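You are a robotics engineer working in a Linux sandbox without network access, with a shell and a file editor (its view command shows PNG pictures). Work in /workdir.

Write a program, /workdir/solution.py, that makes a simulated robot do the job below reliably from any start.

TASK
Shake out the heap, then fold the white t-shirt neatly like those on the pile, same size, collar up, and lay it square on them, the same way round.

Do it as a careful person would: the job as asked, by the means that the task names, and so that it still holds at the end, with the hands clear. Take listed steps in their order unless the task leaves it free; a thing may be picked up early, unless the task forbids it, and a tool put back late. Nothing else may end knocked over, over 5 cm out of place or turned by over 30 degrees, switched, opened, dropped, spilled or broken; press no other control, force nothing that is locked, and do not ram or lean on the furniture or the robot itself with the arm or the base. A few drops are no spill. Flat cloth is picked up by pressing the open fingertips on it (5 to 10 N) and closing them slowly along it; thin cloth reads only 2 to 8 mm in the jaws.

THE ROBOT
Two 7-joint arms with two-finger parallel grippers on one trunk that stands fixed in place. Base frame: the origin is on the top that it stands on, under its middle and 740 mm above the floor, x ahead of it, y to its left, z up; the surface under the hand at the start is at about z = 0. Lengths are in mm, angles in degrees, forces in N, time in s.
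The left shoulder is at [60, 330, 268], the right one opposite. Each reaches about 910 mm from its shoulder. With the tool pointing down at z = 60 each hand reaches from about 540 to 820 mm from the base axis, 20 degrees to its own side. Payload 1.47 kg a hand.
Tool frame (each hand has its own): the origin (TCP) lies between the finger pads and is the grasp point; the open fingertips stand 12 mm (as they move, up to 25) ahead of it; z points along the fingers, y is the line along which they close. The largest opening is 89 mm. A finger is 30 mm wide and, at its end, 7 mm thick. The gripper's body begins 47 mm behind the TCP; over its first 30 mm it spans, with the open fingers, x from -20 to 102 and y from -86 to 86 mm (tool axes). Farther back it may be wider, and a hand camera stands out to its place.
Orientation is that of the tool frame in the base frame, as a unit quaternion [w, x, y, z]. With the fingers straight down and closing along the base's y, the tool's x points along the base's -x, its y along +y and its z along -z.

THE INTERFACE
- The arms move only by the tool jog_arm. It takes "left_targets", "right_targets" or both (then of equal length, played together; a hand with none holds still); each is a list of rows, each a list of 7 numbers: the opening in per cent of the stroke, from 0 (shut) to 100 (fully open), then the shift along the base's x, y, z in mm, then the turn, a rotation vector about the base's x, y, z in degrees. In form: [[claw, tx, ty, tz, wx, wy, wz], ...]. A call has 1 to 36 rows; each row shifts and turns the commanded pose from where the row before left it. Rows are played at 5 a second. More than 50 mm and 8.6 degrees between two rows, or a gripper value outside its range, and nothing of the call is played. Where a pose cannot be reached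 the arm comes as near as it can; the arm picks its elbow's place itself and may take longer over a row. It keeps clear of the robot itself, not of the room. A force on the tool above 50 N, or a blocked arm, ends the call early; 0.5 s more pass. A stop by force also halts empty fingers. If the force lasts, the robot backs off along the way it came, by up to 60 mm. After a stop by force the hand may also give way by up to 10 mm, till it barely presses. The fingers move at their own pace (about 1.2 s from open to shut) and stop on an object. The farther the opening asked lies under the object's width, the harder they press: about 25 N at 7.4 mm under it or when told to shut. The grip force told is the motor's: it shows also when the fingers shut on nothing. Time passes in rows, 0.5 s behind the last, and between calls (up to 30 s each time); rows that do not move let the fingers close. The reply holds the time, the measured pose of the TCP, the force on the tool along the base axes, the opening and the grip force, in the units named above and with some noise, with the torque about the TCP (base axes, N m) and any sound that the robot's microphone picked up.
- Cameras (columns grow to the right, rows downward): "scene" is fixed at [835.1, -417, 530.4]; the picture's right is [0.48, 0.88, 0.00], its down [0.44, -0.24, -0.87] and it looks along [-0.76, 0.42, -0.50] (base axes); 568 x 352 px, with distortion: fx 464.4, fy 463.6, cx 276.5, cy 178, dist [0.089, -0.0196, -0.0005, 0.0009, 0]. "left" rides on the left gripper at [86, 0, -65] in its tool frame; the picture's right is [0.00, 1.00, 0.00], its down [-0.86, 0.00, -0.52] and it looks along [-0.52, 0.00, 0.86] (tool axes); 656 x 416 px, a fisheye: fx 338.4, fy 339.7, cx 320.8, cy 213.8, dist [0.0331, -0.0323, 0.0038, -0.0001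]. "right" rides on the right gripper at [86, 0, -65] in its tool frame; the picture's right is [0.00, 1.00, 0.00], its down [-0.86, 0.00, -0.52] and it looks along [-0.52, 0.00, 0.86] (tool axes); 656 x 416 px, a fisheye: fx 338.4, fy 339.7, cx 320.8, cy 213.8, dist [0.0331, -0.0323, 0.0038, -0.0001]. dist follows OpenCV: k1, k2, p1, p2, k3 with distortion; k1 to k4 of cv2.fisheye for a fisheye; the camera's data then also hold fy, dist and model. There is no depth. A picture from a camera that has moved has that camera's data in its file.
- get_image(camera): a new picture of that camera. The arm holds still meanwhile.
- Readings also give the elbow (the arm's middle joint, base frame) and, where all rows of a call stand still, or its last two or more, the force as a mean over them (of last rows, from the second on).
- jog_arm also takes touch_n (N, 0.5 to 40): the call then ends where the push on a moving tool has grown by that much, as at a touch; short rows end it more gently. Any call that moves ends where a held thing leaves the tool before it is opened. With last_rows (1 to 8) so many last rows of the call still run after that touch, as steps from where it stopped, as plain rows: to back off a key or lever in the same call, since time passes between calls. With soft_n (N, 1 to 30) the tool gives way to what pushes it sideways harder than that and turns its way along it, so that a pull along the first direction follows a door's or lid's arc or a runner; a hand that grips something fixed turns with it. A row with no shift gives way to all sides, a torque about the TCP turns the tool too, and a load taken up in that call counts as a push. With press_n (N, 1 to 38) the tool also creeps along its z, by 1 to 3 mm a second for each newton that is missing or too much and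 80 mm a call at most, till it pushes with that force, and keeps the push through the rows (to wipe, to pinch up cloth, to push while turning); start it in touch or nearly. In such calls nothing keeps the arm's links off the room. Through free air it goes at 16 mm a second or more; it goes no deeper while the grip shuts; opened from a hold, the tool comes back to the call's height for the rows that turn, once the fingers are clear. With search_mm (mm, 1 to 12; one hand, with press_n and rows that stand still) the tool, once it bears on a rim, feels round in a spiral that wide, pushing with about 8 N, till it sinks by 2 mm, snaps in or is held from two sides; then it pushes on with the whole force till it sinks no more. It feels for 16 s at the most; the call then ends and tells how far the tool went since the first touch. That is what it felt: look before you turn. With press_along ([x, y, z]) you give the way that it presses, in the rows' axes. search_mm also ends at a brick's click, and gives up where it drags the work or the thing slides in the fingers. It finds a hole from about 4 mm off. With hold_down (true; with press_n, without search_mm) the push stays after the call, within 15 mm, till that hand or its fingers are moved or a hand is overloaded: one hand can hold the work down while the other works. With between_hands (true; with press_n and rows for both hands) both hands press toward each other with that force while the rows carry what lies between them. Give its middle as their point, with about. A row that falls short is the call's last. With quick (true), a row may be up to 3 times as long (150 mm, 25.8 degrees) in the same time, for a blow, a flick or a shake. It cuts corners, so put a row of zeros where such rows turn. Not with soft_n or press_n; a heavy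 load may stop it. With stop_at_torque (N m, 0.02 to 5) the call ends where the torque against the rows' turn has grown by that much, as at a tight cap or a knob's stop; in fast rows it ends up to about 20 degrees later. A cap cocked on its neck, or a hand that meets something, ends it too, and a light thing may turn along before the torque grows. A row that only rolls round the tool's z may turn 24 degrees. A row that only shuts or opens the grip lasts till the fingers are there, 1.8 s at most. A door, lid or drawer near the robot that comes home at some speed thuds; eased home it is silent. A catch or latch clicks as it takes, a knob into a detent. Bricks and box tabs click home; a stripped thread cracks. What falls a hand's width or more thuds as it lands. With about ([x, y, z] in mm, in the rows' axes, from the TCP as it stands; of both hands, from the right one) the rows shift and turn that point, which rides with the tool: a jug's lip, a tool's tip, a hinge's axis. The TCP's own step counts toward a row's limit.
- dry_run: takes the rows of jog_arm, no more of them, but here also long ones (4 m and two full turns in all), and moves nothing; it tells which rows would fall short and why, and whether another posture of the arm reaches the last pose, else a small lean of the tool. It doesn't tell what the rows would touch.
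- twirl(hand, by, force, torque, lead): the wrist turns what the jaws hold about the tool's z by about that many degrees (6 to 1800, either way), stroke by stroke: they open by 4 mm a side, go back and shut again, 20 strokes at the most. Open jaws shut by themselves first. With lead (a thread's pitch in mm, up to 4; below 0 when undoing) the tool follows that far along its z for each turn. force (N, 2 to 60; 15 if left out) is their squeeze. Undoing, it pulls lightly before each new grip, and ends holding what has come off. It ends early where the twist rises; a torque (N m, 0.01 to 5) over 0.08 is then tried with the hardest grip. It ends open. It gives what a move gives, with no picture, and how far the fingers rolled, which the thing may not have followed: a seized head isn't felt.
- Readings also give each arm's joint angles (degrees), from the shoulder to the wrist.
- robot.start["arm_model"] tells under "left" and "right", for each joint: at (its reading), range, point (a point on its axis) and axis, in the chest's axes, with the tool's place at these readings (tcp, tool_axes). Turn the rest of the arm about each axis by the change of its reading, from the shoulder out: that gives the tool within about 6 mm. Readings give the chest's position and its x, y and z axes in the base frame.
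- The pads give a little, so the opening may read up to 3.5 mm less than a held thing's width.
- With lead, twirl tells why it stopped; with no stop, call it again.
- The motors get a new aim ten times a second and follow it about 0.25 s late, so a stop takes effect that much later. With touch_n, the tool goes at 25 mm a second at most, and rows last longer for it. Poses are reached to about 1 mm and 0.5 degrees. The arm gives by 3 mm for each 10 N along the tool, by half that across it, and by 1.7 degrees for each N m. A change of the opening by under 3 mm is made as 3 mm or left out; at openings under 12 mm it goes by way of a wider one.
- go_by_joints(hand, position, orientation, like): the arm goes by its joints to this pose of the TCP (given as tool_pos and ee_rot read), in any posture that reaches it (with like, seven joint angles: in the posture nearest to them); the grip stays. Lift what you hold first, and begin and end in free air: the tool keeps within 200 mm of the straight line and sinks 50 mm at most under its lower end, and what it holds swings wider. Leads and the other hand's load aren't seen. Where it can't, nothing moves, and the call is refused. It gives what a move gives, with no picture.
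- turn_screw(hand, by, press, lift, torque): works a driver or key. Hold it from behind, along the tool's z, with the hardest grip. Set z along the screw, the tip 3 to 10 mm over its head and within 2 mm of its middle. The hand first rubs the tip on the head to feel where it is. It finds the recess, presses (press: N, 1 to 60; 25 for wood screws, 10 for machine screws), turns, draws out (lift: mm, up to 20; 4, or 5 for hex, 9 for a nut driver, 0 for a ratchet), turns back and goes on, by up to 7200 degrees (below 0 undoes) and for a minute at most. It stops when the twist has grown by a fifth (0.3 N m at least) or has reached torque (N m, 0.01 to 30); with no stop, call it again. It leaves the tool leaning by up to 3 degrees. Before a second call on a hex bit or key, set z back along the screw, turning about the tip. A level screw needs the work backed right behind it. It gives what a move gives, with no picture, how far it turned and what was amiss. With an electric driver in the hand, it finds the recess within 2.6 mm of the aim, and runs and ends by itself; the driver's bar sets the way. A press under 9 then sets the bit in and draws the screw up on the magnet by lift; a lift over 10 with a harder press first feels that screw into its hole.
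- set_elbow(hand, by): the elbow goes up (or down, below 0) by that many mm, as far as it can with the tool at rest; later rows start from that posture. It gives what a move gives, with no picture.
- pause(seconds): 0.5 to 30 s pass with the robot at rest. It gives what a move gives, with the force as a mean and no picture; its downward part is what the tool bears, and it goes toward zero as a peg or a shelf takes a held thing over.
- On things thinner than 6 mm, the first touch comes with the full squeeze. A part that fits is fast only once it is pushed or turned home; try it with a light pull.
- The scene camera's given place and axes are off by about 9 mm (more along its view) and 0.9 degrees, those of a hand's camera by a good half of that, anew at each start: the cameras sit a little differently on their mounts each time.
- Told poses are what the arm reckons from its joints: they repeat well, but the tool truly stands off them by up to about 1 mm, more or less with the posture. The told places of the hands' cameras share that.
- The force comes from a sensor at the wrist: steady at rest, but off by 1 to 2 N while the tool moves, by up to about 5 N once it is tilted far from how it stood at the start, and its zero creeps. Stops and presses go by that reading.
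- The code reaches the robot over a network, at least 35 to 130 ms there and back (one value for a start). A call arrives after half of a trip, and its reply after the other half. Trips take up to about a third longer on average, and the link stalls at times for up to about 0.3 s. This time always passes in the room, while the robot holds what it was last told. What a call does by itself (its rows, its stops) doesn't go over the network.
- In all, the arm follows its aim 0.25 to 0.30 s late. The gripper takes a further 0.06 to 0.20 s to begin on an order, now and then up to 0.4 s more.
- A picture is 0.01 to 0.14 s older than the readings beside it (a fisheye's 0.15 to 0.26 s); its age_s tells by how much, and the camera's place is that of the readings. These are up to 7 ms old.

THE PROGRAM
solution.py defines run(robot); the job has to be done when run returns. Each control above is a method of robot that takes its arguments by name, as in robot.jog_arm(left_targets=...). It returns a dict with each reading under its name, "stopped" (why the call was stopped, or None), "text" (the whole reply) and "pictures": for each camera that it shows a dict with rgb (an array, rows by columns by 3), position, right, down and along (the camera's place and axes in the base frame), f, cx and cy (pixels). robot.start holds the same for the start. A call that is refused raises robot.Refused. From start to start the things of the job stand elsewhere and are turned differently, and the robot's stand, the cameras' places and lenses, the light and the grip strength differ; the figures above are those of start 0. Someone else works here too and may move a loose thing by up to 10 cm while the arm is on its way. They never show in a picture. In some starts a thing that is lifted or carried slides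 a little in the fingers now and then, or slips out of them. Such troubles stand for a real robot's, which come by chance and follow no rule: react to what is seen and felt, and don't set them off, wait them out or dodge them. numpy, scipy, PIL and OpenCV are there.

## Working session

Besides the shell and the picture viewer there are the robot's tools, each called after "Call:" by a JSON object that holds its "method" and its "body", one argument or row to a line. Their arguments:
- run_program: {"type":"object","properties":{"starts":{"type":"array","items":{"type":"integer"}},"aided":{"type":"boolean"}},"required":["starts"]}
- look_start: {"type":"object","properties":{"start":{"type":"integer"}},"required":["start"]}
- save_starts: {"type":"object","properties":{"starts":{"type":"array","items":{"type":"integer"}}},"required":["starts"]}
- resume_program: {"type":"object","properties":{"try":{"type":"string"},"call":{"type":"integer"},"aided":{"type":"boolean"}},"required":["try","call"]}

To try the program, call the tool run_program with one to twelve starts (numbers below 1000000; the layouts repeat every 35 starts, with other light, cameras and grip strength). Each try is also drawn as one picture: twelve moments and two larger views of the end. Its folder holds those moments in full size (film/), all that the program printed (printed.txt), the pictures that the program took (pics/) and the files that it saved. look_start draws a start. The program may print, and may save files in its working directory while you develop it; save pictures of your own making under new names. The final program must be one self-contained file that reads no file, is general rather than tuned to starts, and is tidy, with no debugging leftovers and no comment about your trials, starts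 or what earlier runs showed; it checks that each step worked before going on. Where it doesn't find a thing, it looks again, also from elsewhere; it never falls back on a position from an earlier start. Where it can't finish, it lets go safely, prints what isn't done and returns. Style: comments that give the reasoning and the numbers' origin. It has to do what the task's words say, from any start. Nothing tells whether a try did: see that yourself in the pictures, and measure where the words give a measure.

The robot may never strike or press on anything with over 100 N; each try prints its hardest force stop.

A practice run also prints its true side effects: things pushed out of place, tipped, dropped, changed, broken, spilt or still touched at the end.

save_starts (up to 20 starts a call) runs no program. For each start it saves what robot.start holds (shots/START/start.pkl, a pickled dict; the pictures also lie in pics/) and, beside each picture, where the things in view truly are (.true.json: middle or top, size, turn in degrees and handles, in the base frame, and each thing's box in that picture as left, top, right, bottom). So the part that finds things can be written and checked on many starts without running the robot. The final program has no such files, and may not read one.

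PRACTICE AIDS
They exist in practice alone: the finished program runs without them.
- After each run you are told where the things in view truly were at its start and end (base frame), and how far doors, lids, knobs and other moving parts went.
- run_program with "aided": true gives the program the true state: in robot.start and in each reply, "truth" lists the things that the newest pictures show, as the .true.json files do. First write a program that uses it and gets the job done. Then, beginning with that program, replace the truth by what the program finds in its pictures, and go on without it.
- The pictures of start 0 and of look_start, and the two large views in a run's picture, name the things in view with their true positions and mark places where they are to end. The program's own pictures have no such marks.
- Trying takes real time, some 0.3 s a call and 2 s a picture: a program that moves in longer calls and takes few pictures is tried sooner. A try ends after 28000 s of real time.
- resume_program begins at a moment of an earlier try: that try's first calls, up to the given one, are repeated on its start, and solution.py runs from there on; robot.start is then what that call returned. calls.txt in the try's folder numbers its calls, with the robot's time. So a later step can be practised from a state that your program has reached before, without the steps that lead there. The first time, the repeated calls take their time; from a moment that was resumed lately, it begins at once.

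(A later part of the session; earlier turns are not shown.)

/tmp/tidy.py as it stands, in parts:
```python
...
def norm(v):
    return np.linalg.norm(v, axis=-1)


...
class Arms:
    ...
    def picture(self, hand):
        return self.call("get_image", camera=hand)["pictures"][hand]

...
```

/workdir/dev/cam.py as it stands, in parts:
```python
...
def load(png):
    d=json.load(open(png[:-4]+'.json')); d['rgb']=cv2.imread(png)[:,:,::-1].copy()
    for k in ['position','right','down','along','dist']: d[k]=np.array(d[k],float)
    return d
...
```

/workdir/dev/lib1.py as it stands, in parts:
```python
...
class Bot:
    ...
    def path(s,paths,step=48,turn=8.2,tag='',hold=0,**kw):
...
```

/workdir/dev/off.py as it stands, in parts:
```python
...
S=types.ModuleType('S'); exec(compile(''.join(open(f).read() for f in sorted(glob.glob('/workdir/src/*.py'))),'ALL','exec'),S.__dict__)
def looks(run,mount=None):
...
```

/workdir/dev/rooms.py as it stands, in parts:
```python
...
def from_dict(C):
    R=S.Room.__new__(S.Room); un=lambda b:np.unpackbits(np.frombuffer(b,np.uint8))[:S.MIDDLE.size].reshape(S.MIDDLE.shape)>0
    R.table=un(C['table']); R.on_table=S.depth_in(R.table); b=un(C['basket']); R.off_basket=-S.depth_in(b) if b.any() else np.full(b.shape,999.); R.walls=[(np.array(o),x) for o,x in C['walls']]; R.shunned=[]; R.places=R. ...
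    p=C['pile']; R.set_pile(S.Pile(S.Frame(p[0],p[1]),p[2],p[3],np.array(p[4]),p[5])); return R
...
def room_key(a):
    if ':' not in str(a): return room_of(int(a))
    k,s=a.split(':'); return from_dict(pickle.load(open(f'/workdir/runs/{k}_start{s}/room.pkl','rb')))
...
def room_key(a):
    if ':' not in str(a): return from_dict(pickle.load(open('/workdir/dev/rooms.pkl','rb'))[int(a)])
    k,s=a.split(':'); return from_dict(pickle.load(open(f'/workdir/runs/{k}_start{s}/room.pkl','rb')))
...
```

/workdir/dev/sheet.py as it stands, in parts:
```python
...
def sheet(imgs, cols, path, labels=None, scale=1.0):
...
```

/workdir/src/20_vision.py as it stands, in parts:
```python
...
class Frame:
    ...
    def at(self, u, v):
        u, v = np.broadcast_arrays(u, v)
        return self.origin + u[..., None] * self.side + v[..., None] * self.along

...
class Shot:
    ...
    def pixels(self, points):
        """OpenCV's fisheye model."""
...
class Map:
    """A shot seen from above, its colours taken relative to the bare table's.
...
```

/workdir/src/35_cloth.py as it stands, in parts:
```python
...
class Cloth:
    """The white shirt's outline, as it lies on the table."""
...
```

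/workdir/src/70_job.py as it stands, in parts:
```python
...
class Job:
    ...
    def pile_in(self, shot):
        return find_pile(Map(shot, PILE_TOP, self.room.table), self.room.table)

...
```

```bash
cd /workdir; python3 dev/tidy.py solution.py; cat /tmp/c.txt | cut -c1-250; grep -vE '^[0-9]+ \[' runs/069_start223/log.txt | tail -150 | cut -c1-170 | grep -vE '^\s+(File|return|raise|faults|shirt|cloth|\^)' | head -70; ls runs/069_start223/pics | tail -40 | tr '\n' ' '; cat dev/fin2.py
```

```text
undefined set()
lines 2074 longest [118, 119, 119, 119, 119, 120, 120, 120] over120 0
34 0 D X S H250 H250 f0 f14 x6 x1 x1 x-4 f-4 R4 x5 x1 x0 x0 C0 OK | sim 398 cpu 121 seats 4 trips 81 worst 1
   tight pinch<pinch2<lay 0/7 -24 plan -24 ['-24 l:pile:fin+@0/2'] [[375, 302, 29, 176, 0, 0], [396, -180, 29, 339, 0, 0]] [[5, -3, 0, 160, 0, 22, 1], [24, 5, 0, 150, 0, 25, -135]]
6 0 D X S S S S H20 H240 f8 f-13 x-6 x-1 x-7 x-4 f-4 R-22 x-18 x-23 x-24 x-28 C-28 C-1 OK | sim 556 cpu 187 seats 10 trips 122 worst -24
<run_path>.Trouble: the white shirt is not to be seen

268 t=592 pic right own [406,-496,53] [413,-425,53] [473,-473,72] [505,-499,58] neck [408,-466,51] top 85.0
270 t=594 pic right own [406,-496,53] [413,-425,53] [473,-473,72] [505,-499,58] neck [408,-466,51] top 85.0
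272 t=597 pic right own [406,-496,53] [413,-425,53] [473,-473,72] [505,-499,58] neck [408,-466,51] top 85.0
TROUBLE Traceback (most recent call last):
<run_path>.Trouble: the white shirt is not to be seen

276 t=602 pic right own [406,-496,53] [413,-425,53] [473,-473,72] [505,-499,58] neck [408,-466,51] top 85.0
278 t=604 pic right own [406,-496,53] [413,-425,53] [473,-473,72] [505,-499,58] neck [408,-466,51] top 85.0
280 t=607 pic right own [406,-496,53] [413,-425,53] [473,-473,72] [505,-499,58] neck [408,-466,51] top 85.0
TROUBLE Traceback (most recent call last):
<run_path>.Trouble: the white shirt is not to be seen

284 t=613 pic right own [406,-496,53] [413,-425,53] [473,-473,72] [505,-499,58] neck [408,-466,51] top 85.0
286 t=616 pic right own [406,-496,53] [413,-425,53] [473,-473,72] [505,-499,58] neck [408,-466,51] top 85.0
288 t=618 pic right own [406,-496,53] [413,-425,53] [473,-473,72] [505,-499,58] neck [408,-466,51] top 85.0
TROUBLE Traceback (most recent call last):
<run_path>.Trouble: the white shirt is not to be seen

292 t=624 pic right own [406,-496,53] [413,-425,53] [473,-473,72] [505,-499,58] neck [408,-466,51] top 85.0
294 t=627 pic right own [406,-496,53] [413,-425,53] [473,-473,72] [505,-499,58] neck [408,-466,51] top 85.0
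296 t=630 pic right own [406,-496,53] [413,-425,53] [473,-473,72] [505,-499,58] neck [408,-466,51] top 85.0
TROUBLE Traceback (most recent call last):
<run_path>.Trouble: the white shirt is not to be seen

300 t=636 pic right own [406,-496,53] [413,-425,53] [473,-473,72] [505,-499,58] neck [408,-466,51] top 85.0
302 t=638 pic right own [406,-496,53] [413,-425,53] [473,-473,72] [505,-499,58] neck [408,-466,51] top 85.0
304 t=640 pic right own [406,-496,53] [413,-425,53] [473,-473,72] [505,-499,58] neck [408,-466,51] top 85.0
TROUBLE Traceback (most recent call last):
<run_path>.Trouble: the white shirt is not to be seen

308 t=645 pic right own [406,-496,53] [413,-425,53] [473,-473,72] [505,-499,58] neck [408,-466,51] top 85.0
310 t=647 pic right own [406,-496,53] [413,-425,53] [473,-473,72] [505,-499,58] neck [408,-466,51] top 85.0
312 t=650 pic right own [406,-496,53] [413,-425,53] [473,-473,72] [505,-499,58] neck [408,-466,51] top 85.0
TROUBLE Traceback (most recent call last):
<run_path>.Trouble: the white shirt is not to be seen

316 t=656 pic right own [406,-496,53] [413,-425,53] [473,-473,72] [505,-499,58] neck [408,-466,51] top 85.0
318 t=659 pic right own [406,-496,53] [413,-425,53] [473,-473,72] [505,-499,58] neck [408,-466,51] top 85.0
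320 t=662 pic right own [406,-496,53] [413,-425,53] [473,-473,72] [505,-499,58] neck [408,-466,51] top 85.0
TROUBLE Traceback (most recent call last):
<run_path>.Trouble: the white shirt is not to be seen

324 t=668 pic right own [406,-496,53] [413,-425,53] [473,-473,72] [505,-499,58] neck [408,-466,51] top 85.0
326 t=670 pic right own [406,-496,53] [413,-425,53] [473,-473,72] [505,-499,58] neck [408,-466,51] top 85.0
328 t=673 pic right own [406,-496,53] [413,-425,53] [473,-473,72] [505,-499,58] neck [408,-466,51] top 85.0
TROUBLE Traceback (most recent call last):
<run_path>.Trouble: the white shirt is not to be seen

332 t=679 pic right own [406,-496,53] [413,-425,53] [473,-473,72] [505,-499,58] neck [408,-466,51] top 85.0
334 t=682 pic right own [406,-496,53] [413,-425,53] [473,-473,72] [505,-499,58] neck [408,-466,51] top 85.0
336 t=685 pic right own [406,-496,53] [413,-425,53] [473,-473,72] [505,-499,58] neck [408,-466,51] top 85.0
TROUBLE Traceback (most recent call last):
<run_path>.Trouble: the white shirt is not to be seen

340 t=693 pic right own [406,-496,53] [413,-425,53] [473,-473,72] [505,-499,58] neck [408,-466,51] top 85.0
342 t=695 pic right own [406,-496,53] [413,-425,53] [473,-473,72] [505,-499,58] neck [408,-466,51] top 85.0
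344 t=697 pic right own [406,-496,53] [413,-425,53] [473,-473,72] [505,-499,58] neck [408,-466,51] top 85.0
TROUBLE Traceback (most recent call last):
<run_path>.Trouble: the white shirt is not to be seen

337_right.json 337_right.png 339_right.json 339_right.png 344_right.json 344_right.png 346_right.json 346_right.png 348_right.json 348_right.png 352_right.json 352_right.png 354_right.json 354_right.png 356_right.json 356_right.png 360_right.json 360_right.png 362_right.json 362_right.png 364_right.json 364_right.png 369_right.json 369_right.png 371_right.json 371_right.png 373_right.json 373_right.png 377_right.json 377_right.png 379_right.json 379_right.png 381_right.json 381_right.png 385_right.json 385_right.png 387_right.json 387_right.png 389_right.json 389_right.png # un-aided results: fin2.py 066 117:424,-369,90 ...   (grey's true middle and turn from the run's reply)
import sys; sys.path.insert(0,'/workdir/dev')
from off import *; from fin import local
ims=[]
for a in sys.argv[2:]:
    s,t=a.split(':'); x,y,yaw=map(float,t.split(',')); run=f'/workdir/runs/{sys.argv[1]}_start{s}'; F=S.Frame([x,y],yaw+90)
    if os.path.exists(run+'/looks.pkl'): shot=looks(run)[-1]['shot']
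    else:
        from unl import last_shot; shot=last_shot(run)
    im,to=local(shot,F,56,160,1.2)
    cv2.polylines(im,[to(F.at(np.array([-1,1,1,-1])*107.5,np.array([-1,-1,1,1])*122))],True,(0,0,255),1); cv2.putText(im,s,(2,14),0,.5,(0,255,255),1); ims.append(im)
sheet(ims,5,'/workdir/out/a.png')
```

View /workdir/runs/069_start223/film.png

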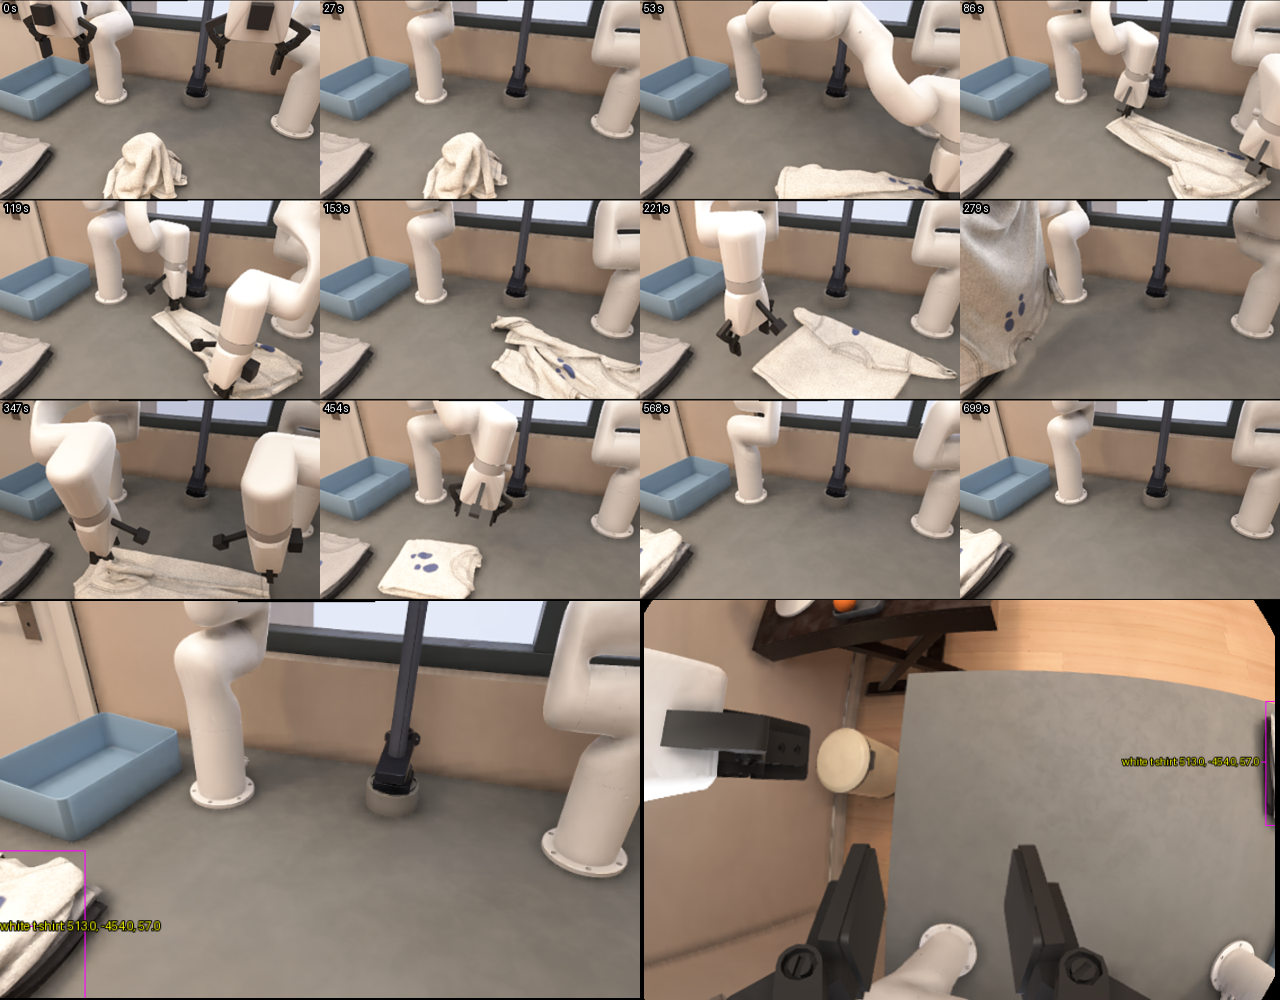

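```bash
cd /workdir; export OMP_NUM_THREADS=1 OPENBLAS_NUM_THREADS=1; grep -nE 'p67|  off|under|pile was|surveyed|^stack|  folded' runs/069_start223/log.txt | cut -c1-170; sed -n '/^class Map/,/^class\|^def /p' src/20_vision.py; cat > /tmp/t.py <<'EOF'
import sys,time; sys.path.insert(0,'/workdir/dev')
from rooms import *
R=room_key('069:223'); L=looks('/workdir/runs/069_start223'); print('pile light',R.pile.light,R.pile.frame.origin)
ims=[]
j=S.Job.__new__(S.Job); j.room=R
for l in L[-42:-27]:
    sh=l['shot']; v=S.Map(sh,6,R.table); m=(S.norm(S.GRID-[510,-455])<70)&v.seen
    p=j.pile_in(sh)
    try: c=S.Cloth(v,R); r=(len(c.points)*S.CELL**2,len(c.hidden))
    except S.Trouble as e: r=str(e)
    print(l['n'],sh.place.round(),np.percentile(v.light[m],[10,50,90]).round(2) if m.any() else None,np.median(v.warmth[m]).round(2) if m.any() else None,p and (p.frame.origin.round(),round(p.width),round(p.length),round(p.light,2)),r)
    ims.append(cv2.imread(l['file']))
sheet([cv2.resize(i,None,fx=.6,fy=.6) for i in ims[-12:]],4,'/workdir/out/a.png')
EOF
python3 /tmp/t.py
```

```text
19:surveyed [505,-460] 181.18 201.0 226.0 err [2,-1] -0.82 walls [(-180, 122), (180, 132)]
223:  folded [436,-147] -89.15 185.0 239.0 ends [117,125] ink 0  widths [183,179,181,181,185,189,186,187,173]
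239:  folded [414,-164] 95.85 196.0 228.0 ends [120,112] ink 302 [3,-25] widths [178,186,188,192,196,201,200,201,196]
240:  p67 199.0 231.0 box [202,244] out [2,1,12,1] fill 0.9 rough 4.51
243:stack -8.39 -8.39
258:  folded [413,-152] 94.93 195.0 222.0 ends [107,107] ink 295 [4,-21] widths [178,184,188,194,196,197,197,194,184]
259:  p67 196.0 224.0 box [199,236] out [1,2,10,2] fill 0.91 rough 3.34
262:stack -14.57 -14.57
283:  under 0
284:  folded [474,-454] 206.84 170.0 148.0 ends [106,55] ink 263 [22,-39] widths [44,79,140,161,205,197,173,80,23]
285:  p67 188.6 187.2 box [210,223] out [16,6,15,21] fill 0.59 rough 3.76
286:  off [-8,0,-14,-70,-9,0,-8,-61] turn 24.45 [-6,29] -13.65
class Map:
    """A shot seen from above, its colours taken relative to the bare table's.

    That cancels exposure, colour cast and the fall of the light, which differ between cameras."""

    def __init__(self, shot, height, table=MIDDLE):
        self.shot, self.height = shot, height
        colour, self.seen = shot.from_above(height)
        x, y = (GRID[..., 0] - 350) / 400, GRID[..., 1] / 500
        terms = np.stack([np.ones_like(x), x, y, x * x, x * y, y * y], -1)
        used = (table & self.seen)[::4, ::4]
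        known, values = terms[::4, ::4][used], colour[::4, ::4][used]
        # The table is darker than the shirts, so the fit starts from the darker samples.
        level, tint = values.mean(1), values[:, 0] - values[:, 2]
        low, high = np.percentile(level, [8, 45])
        bare = (level > low) & (level < high) & (np.abs(tint - np.median(tint)) < 0.1)
        for tolerance, order in ((0.2, 1), (0.15, 3), (0.12, 3), (0.1, 6), (0.09, 6), (0.08, 6)):
            fit = np.linalg.lstsq(known[bare, :order], values[bare], rcond=None)[0]
            bare = (np.abs(values - known[:, :order] @ fit) < tolerance).all(1)
        relative = colour - terms @ fit
        self.light = relative.min(-1)                       # table 0, grey shirt 0.3, white shirt 0.6
        self.warmth = relative[..., 0] - relative[..., 2]   # print -0.6, basket -0.45, wall 0.2, floor 0.43
        self.blue = self.seen & (self.warmth < -0.3)
pile light 0.2560053872743744 [ 505.31950481 -460.23107651]
191 [329. -13. 720.] [-0.03  0.25  0.27] -0.04 (array([ 504., -461.]), 201, 225, np.float64(0.26)) (45700.0, 0)
193 [ 511. -464.  569.] [-0.39  0.26  0.29] -0.04 (array([ 503., -459.]), 201, 223, np.float64(0.27)) (41520.0, 270)
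206 [329. -12. 721.] [-0.04  0.24  0.27] -0.04 (array([ 504., -461.]), 201, 224, np.float64(0.26)) (43888.0, 0)
208 [ 508. -463.  570.] [-0.39  0.26  0.28] -0.03 (array([ 502., -459.]), 201, 223, np.float64(0.26)) (40692.0, 285)
227 [ 508. -462.  569.] [-0.16  0.41  0.43] -0.13 (array([ 509., -455.]), 205, 227, np.float64(0.4)) (31452.0, 0)
231 [329. -12. 721.] [0.12 0.31 0.32] -0.19 (array([ 520., -474.]), 206, 222, np.float64(0.3)) the white shirt is not to be seen
233 [ 366. -205.  719.] [0.04 0.31 0.33] -0.19 (array([ 516., -466.]), 210, 225, np.float64(0.31)) (6032.0, 0)
245 [330. -12. 721.] [0.14 0.32 0.34] -0.18 (array([ 520., -474.]), 206, 225, np.float64(0.32)) the white shirt is not to be seen
247 [ 366. -204.  719.] [0.04 0.38 0.41] -0.13 (array([ 513., -469.]), 210, 225, np.float64(0.39)) (15124.0, 0)
260 [329. -12. 721.] [0.13 0.36 0.38] -0.14 (array([ 519., -475.]), 207, 223, np.float64(0.36)) the white shirt is not to be seen
262 [ 365. -204.  720.] [0.01 0.39 0.41] -0.13 (array([ 516., -463.]), 210, 223, np.float64(0.39)) (15672.0, 0)
264 [351. 169. 649.] [-0.68 -0.37  0.16] -0.02 None the white shirt is not to be seen
268 [329. -12. 721.] [0.13 0.36 0.38] -0.14 (array([ 519., -475.]), 206, 222, np.float64(0.36)) the white shirt is not to be seen
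270 [ 366. -204.  719.] [0.02 0.29 0.31] -0.2 (array([ 515., -465.]), 210, 224, np.float64(0.29)) the white shirt is not to be seen
272 [351. 168. 649.] [-0.74 -0.41 -0.01] -0.03 None the white shirt is not to be seen
```

View /workdir/out/a.png

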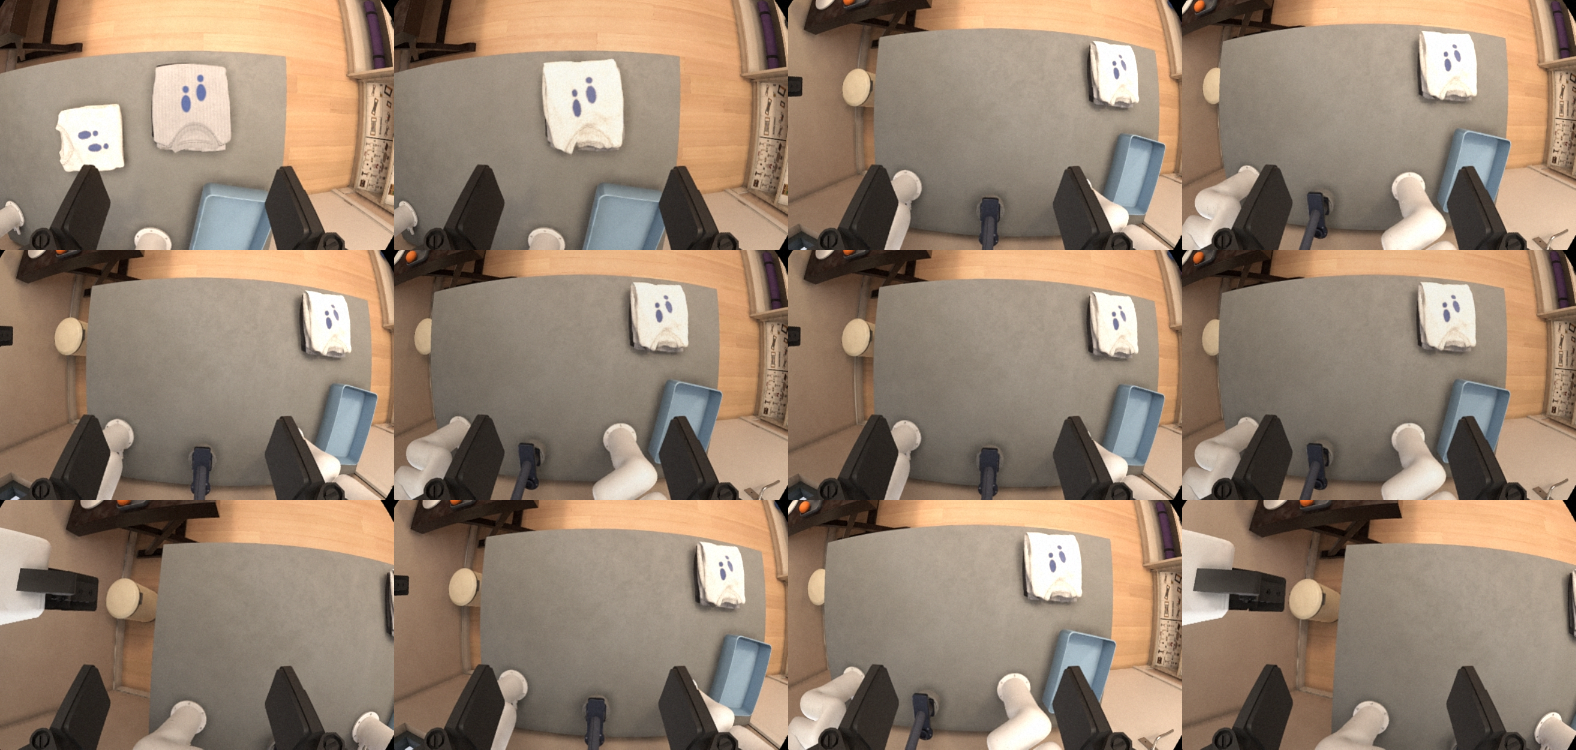

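```bash
cd /workdir; sed -n '1,110p' src/20_vision.py; cat dev/fin.py | head -20
```

```text
# ---------------------------------------------------------------- pictures, as maps of the table
CELL = 2.0          # mm; about one pixel of a hand camera from the viewing height
GRID = np.stack(np.meshgrid(np.arange(-320, 1000, CELL), np.arange(-900, 900, CELL), indexing="ij"), -1)
# The table right in front of the robot, where its colour is sampled.
MIDDLE = (np.abs(GRID[..., 0] - 330) < 220) & (np.abs(GRID[..., 1]) < 380)


def sample(layer, points):
    """A map's values at points on the table."""
    at = (np.asarray(points, float) - GRID[0, 0]) / CELL
    values = ndi.map_coordinates(layer, at.reshape(-1, 2).T, output=float, order=1, mode="nearest")
    return values.reshape(at.shape[:-1])


def painted(polygon):
    """The map that is true inside a polygon."""
    layer = np.zeros(GRID.shape[:2], np.uint8)
    corners = (np.asarray(polygon) - GRID[0, 0])[:, ::-1] / CELL
    return cv2.fillPoly(layer, [np.round(16 * corners).astype(np.int32)], 1, shift=4) > 0


def depth_in(mask):
    """Signed distance (mm) from a mask's edge, positive inside."""
    inside, outside = (cv2.distanceTransform(m.astype(np.uint8), cv2.DIST_L2, 5) for m in (mask, ~mask))
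    return CELL * (inside - outside - 0.5 * np.sign(inside - outside))


def opened(mask, radius):
    """The mask without what is narrower than a disc of this radius (mm)."""
    size = 2 * int(radius / CELL) + 1
    disc = cv2.getStructuringElement(cv2.MORPH_ELLIPSE, (size, size))
    return cv2.morphologyEx(mask.astype(np.uint8), cv2.MORPH_OPEN, disc) > 0


def patches(mask, least=0.0):
    """The connected parts of at least this area (mm²), the largest first."""
    _, labels, stats, _ = cv2.connectedComponentsWithStats(mask.astype(np.uint8))
    areas = stats[1:, cv2.CC_STAT_AREA] * CELL ** 2
    return [labels == k + 1 for k in np.argsort(-areas) if areas[k] >= least]


def outline(mask):
    """Points along the outer edge of a mask."""
    edges = cv2.findContours(mask.astype(np.uint8), cv2.RETR_EXTERNAL, cv2.CHAIN_APPROX_NONE)[0]
    return max(edges, key=len)[:, 0, ::-1] * CELL + GRID[0, 0]


def hull(points):
    return cv2.convexHull(np.asarray(points, np.float32))[:, 0].astype(float)


class Frame:
    """Axes on the table: v runs along `angle`, u to the left of it."""

    def __init__(self, origin, angle):
        self.origin, self.angle = np.asarray(origin, float), float(angle)
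        self.along, self.side = way(angle), way(angle + 90)

    def at(self, u, v):
        u, v = np.broadcast_arrays(u, v)
        return self.origin + u[..., None] * self.side + v[..., None] * self.along

    def of(self, points):
        offset = np.asarray(points) - self.origin
        return offset @ self.side, offset @ self.along


class Shot:
    """A hand camera's picture. `mount` corrects the camera's told place (mm) and axes (degrees)."""

    def __init__(self, picture, poses, hand, mount):
        self.picture, self.poses, self.hand = picture, poses, hand
        self.told_axes = np.array([picture["right"], picture["down"], picture["along"]], float)
        self.place, self.axes = self.camera(mount)
        self.clear = self.unhidden(poses)

    def camera(self, mount):
        turn = Rotation.from_rotvec(mount[3:], degrees=True).as_matrix()
        return self.picture["position"] + mount[:3] @ self.told_axes, turn @ self.told_axes

    def remounted(self, mount):
        return Shot(self.picture, self.poses, self.hand, mount)

    def pixels(self, points):
        """OpenCV's fisheye model."""
        p, k = self.picture, self.picture["dist"]
        local = (points - self.place) @ self.axes.T
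        off_axis = norm(local[..., :2]) + 1e-9
        t = np.minimum(np.arctan2(off_axis, local[..., 2]), 1.3)
        bent = t * np.polyval([k[3], k[2], k[1], k[0], 1], t * t)
        return local[..., :2] * (bent / off_axis)[..., None] * [p["f"], p["fy"]] + [p["cx"], p["cy"]]

    def unhidden(self, poses):
        """The pixels that show neither the lens's rim nor the robot, which is as white as the shirt."""
        p = self.picture
        rows, columns = np.indices(p["rgb"].shape[:2])
        clear = (np.hypot(columns - p["cx"], rows - p["cy"]) < p["f"]).astype(np.uint8)
        balls = [([0, 0, z], MAST_RADIUS) for z in range(0, 400, 30)]
        for hand in HANDS:
            balls += [([*SHOULDER[hand][:2], z], 64 + z / 10) for z in range(0, 300, 30)]
            pose = poses[hand][None]
            arm = list(zip(arm_balls(hand, pose, *elbow_up(hand, pose)[:2])[0], BALL_RADII + 6))
            balls += arm[:5] if hand == self.hand else arm
        tool = rotation(poses[self.hand])
        balls += [(tcp_at(poses[self.hand]) + tool.apply([x, side * (51 + 0.18 * back), 7 - back]), 7.5 + 0.2 * back)
                  for side in (-1, 1) for back in range(0, 50, 6) for x in (-9, 0, 9)]      # the open fingers
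        for centre, radius in balls:
            centre = np.asarray(centre, float)
# result on the pile: top view with the true pile outline and measures.  fin.py 032 033 017:2
import sys; sys.path.insert(0,'/workdir/dev')
from off import *
def local(shot,F,z,half=190,k=1.0):
    g=np.arange(-half,half,1/k); P=F.at(-g[None],-g[:,None]); at=shot.pixels(np.concatenate([P,np.full(P.shape[:2]+(1,),z)],-1)).astype(np.float32)
    im=cv2.remap(shot.picture['rgb'],at,None,cv2.INTER_CUBIC)[:,:,::-1].astype(float); return np.clip(im*225/np.percentile(im,98),0,255).astype(np.uint8).copy(),lambda p:np.round((half-np.stack(F.of(p),-1))*k).astype(np.int32)
def marks(im,to,l):
    W=l['truth'].get('white')
    for c,col in zip(W['own_corners']+[W['neck']],[(0,0,255)]*2+[(255,0,0)]*2+[(0,200,0)]): cv2.circle(im,to(np.array(c[:2])).tolist(),2,col,-1)
def result(run,name,l=None):
    l=l or [l for l in looks(run) if l['cam']!='scene' and 'grey' in l['truth']][-1]; G=l['truth']['grey']; F=S.Frame(G['centre'][:2],G['yaw']+90); W=l['truth']['white']
    im,to=local(l['shot'],F,56,160); g=cv2.GaussianBlur(im.astype(np.float32).mean(2),(0,0),1); m=S.ndi.binary_fill_holes(g>0.8*np.median(g[100:220,100:220])); lab,n=S.ndi.label(S.ndi.binary_opening(m,iterations=2)); m=lab==lab[160,160]
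    txt=''
    if m.sum()>20000:
        r,c=np.nonzero(m); e=[]
        for M in (m,m[:,::-1],m.T,m.T[:,::-1]):
            rows=M[M.any(1)]; x=160-rows.argmax(1); k=len(x); e.append((np.median(x[k//6:-k//6]),x.max()))
        (_,_),(a,b),t=cv2.minAreaRect(np.column_stack([c,r]).astype(np.float32)); e=np.array(e)
        txt=f'size {e[0,0]+e[1,0]:.0f}x{e[2,0]+e[3,0]:.0f} edges(L,R,collar,fold) {(e[:,0]-[107.5,107.5,122,122]).round().astype(int).tolist()} max {(e[:,1]-[107.5,107.5,122,122]).round().astype(int).tolist()} turn {S.wrap(t,90):.0f} fill {m.sum()/a/b:.2f}'
    cv2.polylines(im,[to(F.at(np.array([-1,1,1,-1])*107.5,np.array([-1,-1,1,1])*122))],True,(0,0,255),1); marks(im,to,l); cv2.putText(im,name,(2,14),0,.5,(0,255,255),1)
```

```bash
cd /workdir; export OMP_NUM_THREADS=1 OPENBLAS_NUM_THREADS=1; sed -n '110,128p' src/20_vision.py; grep -n 'light' src/*.py | grep -v '^src/20' | cut -c1-190; cat > /tmp/t.py <<'EOF'
import sys,time; sys.path.insert(0,'/workdir/dev')
from rooms import *
runs=sorted(glob.glob('/workdir/runs/06[6789]_start*/room.pkl'))[int(sys.argv[1])::2]
for f in runs:
    run=os.path.dirname(f); R=from_dict(pickle.load(open(f,'rb')))
    try: L=[l for l in looks(run) if l['cam']!='scene']
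    except Exception as e: print(run,e); continue
    out=[]
    for l in (L[9],L[-1] if '223' not in run else L[-3]):
        sh=l['shot']; P=R.pile.frame.at(*np.meshgrid([-70,-55,55,70],np.arange(-80,50,10.)))
        px=sh.pixels(np.concatenate([P,np.full(P.shape[:2]+(1,),45)],-1)).reshape(-1,2).round().astype(int); rgb=sh.picture['rgb']
        px=px[(px[:,0]>=0)&(px[:,0]<rgb.shape[1])&(px[:,1]>=0)&(px[:,1]<rgb.shape[0])]
        out.append(np.median(rgb[px[:,1],px[:,0]],0).astype(int).tolist() if len(px) else None)
        if l is L[9]: out.append(np.median(rgb[130:200,280:360].reshape(-1,3),0).astype(int).tolist())
    print(run[-12:],round(R.pile.light,2),'grey',out[0],'mid',out[1],'end',out[2],flush=True)
EOF
(timeout 100 python3 /tmp/t.py 0 > /tmp/a.txt 2>&1 & timeout 100 python3 /tmp/t.py 1 > /tmp/b.txt 2>&1; wait); sort /tmp/a.txt /tmp/b.txt
```

```text
            centre = np.asarray(centre, float)
            if unit(centre - self.place) @ self.axes[2] > 0.3:
                size = p["f"] * np.arcsin(min(1, radius / norm(centre - self.place)))
                cv2.circle(clear, self.pixels(centre).astype(int).tolist(), int(1.1 * size), 0, -1)
        return clear

    def from_above(self, height):
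        """Log colour of the plane at this height, and where that plane is in view."""
        points = np.concatenate([GRID, np.full(GRID.shape[:2] + (1,), height)], -1)
        at = self.pixels(points).astype(np.float32)
        colour = cv2.remap(self.picture["rgb"], at, None, cv2.INTER_CUBIC).astype(np.float32)
        seen = cv2.remap(self.clear, at, None, cv2.INTER_NEAREST) > 0
        return np.log(cv2.GaussianBlur(colour, (0, 0), 0.7) + 4), seen


class Map:
    """A shot seen from above, its colours taken relative to the bare table's.

    That cancels exposure, colour cast and the fall of the light, which differ between cameras."""
src/30_room.py:15:            parts = patches(opened(view.seen & even & (np.abs(view.light) < 0.3), 14))
src/30_room.py:26:    def __init__(self, frame, width, length, ink, light):
src/30_room.py:27:        self.frame, self.width, self.length, self.ink, self.light = frame, width, length, ink, light
src/30_room.py:61:        low, level, high = np.percentile(view.light[around], [20, 50, 80])
src/30_room.py:64:        cloth = view.seen & (view.light > level / 2) & (view.light < level + 0.2)
src/30_room.py:82:    grey = GRID[opened(near & (np.abs(view.light - pile.light) < 0.09) & (view.warmth < 0.12), 6)]
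src/30_room.py:83:    bare = GRID[opened(near & (np.abs(view.light) < pile.light / 3), 6)]
src/30_room.py:178:        """A wall at a long edge of the table shows as a light, slightly warm strip beyond it.
src/30_room.py:186:        seen, warmth, light = np.array([[sample(layer, beyond) for layer in (view.seen, view.warmth, view.light)]
src/30_room.py:189:        if shown.any(0).mean() < 0.35 or np.median(warmth[shown]) > 0.34 or np.median(light[shown]) < -0.08:
src/35_cloth.py:21:        lit = allowed & (view.light > 0.22) & (view.warmth < 0.25)
src/35_cloth.py:22:        white = opened(lit & ((view.light > room.pile.light + 0.14) | ~on_pile), 3)
src/35_cloth.py:209:        fine, coarse = (ndi.gaussian_filter(view.light * plain, blur / CELL)[plain]
src/70_job.py:101:        if pile and abs(pile.light - known.light) < 0.12 and abs(pile.width / known.width - 1) < 0.05 \
066_start113 0.29 grey [142, 140, 139] mid [160, 156, 149] end None
066_start117 0.28 grey [183, 168, 167] mid [133, 123, 118] end [225, 210, 201]
066_start123 0.29 grey [177, 169, 169] mid [132, 127, 124] end [252, 240, 231]
066_start125 0.31 grey [138, 136, 143] mid [155, 151, 153] end [189, 183, 184]
066_start129 0.27 grey [176, 164, 149] mid [208, 193, 170] end [232, 214, 188]
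066_start131 0.3 grey [135, 130, 133] mid [101, 99, 98] end [177, 169, 166]
066_start132 0.31 grey [116, 110, 109] mid [75, 73, 71] end [219, 206, 196]
066_start134 0.29 grey [159, 147, 136] mid [129, 118, 104] end [233, 213, 189]
066_start135 0.38 grey [146, 149, 157] mid [123, 125, 128] end [205, 207, 209]
066_start137 0.29 grey [198, 191, 195] mid [244, 233, 228] end [251, 241, 235]
067_start148 0.3 grey [127, 130, 133] mid [136, 138, 138] end [173, 172, 170]
067_start149 0.28 grey [197, 176, 172] mid [137, 124, 119] end [195, 174, 170]
067_start151 0.27 grey [194, 178, 172] mid [152, 141, 133] end [255, 254, 239]
067_start159 0.28 grey [165, 162, 163] mid [110, 111, 111] end [220, 216, 209]
067_start161 0.27 grey [183, 180, 184] mid [216, 213, 210] end [240, 239, 237]
067_start162 0.29 grey [146, 141, 140] mid [111, 107, 102] end [198, 190, 179]
067_start165 0.29 grey [206, 195, 185] mid [206, 201, 191] end [255, 254, 240]
067_start168 0.31 grey [120, 110, 105] mid [135, 124, 116] end [121, 112, 107]
067_start170 0.32 grey [139, 134, 132] mid [140, 135, 130] end [211, 202, 190]
067_start173 0.31 grey [145, 141, 136] mid [125, 122, 118] end [195, 187, 173]
068_start175 0.3 grey [152, 155, 164] mid [178, 181, 185] end [199, 199, 201]
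068_start179 0.3 grey [157, 155, 153] mid [143, 140, 133] end [202, 199, 189]
068_start180 0.29 grey [166, 154, 147] mid [114, 107, 99] end [244, 227, 207]
068_start181 0.34 grey [105, 103, 100] mid [108, 105, 99] end [192, 186, 174]
068_start188 0.3 grey [157, 157, 160] mid [113, 115, 114] end [211, 209, 203]
068_start190 0.26 grey [168, 165, 165] mid [126, 126, 121] end [242, 237, 227]
068_start192 0.27 grey [201, 200, 206] mid [138, 140, 141] end [223, 222, 220]
068_start198 0.29 grey [178, 168, 164] mid [220, 208, 196] end [254, 243, 228]
068_start203 0.31 grey [126, 120, 122] mid [145, 138, 137] end [198, 189, 184]
068_start209 0.27 grey [160, 158, 150] mid [115, 116, 109] end [164, 162, 154]
069_start211 0.29 grey [171, 169, 178] mid [196, 191, 191] end [254, 252, 254]
069_start214 0.29 grey [168, 154, 156] mid [188, 174, 171] end [221, 204, 198]
069_start216 0.3 grey [104, 92, 81] mid [113, 100, 86] end [193, 169, 144]
069_start223 0.26 grey [231, 211, 195] mid [251, 238, 218] end [255, 251, 234]
069_start227 0.28 grey [174, 167, 171] mid [126, 123, 121] end [219, 210, 206]
069_start233 0.29 grey [162, 155, 153] mid [203, 196, 190] end [173, 165, 165]
069_start240 0.33 grey [124, 116, 114] mid [123, 115, 110] end [178, 164, 154]
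069_start244 0.28 grey [197, 184, 180] mid [123, 116, 110] end [227, 212, 201]
```

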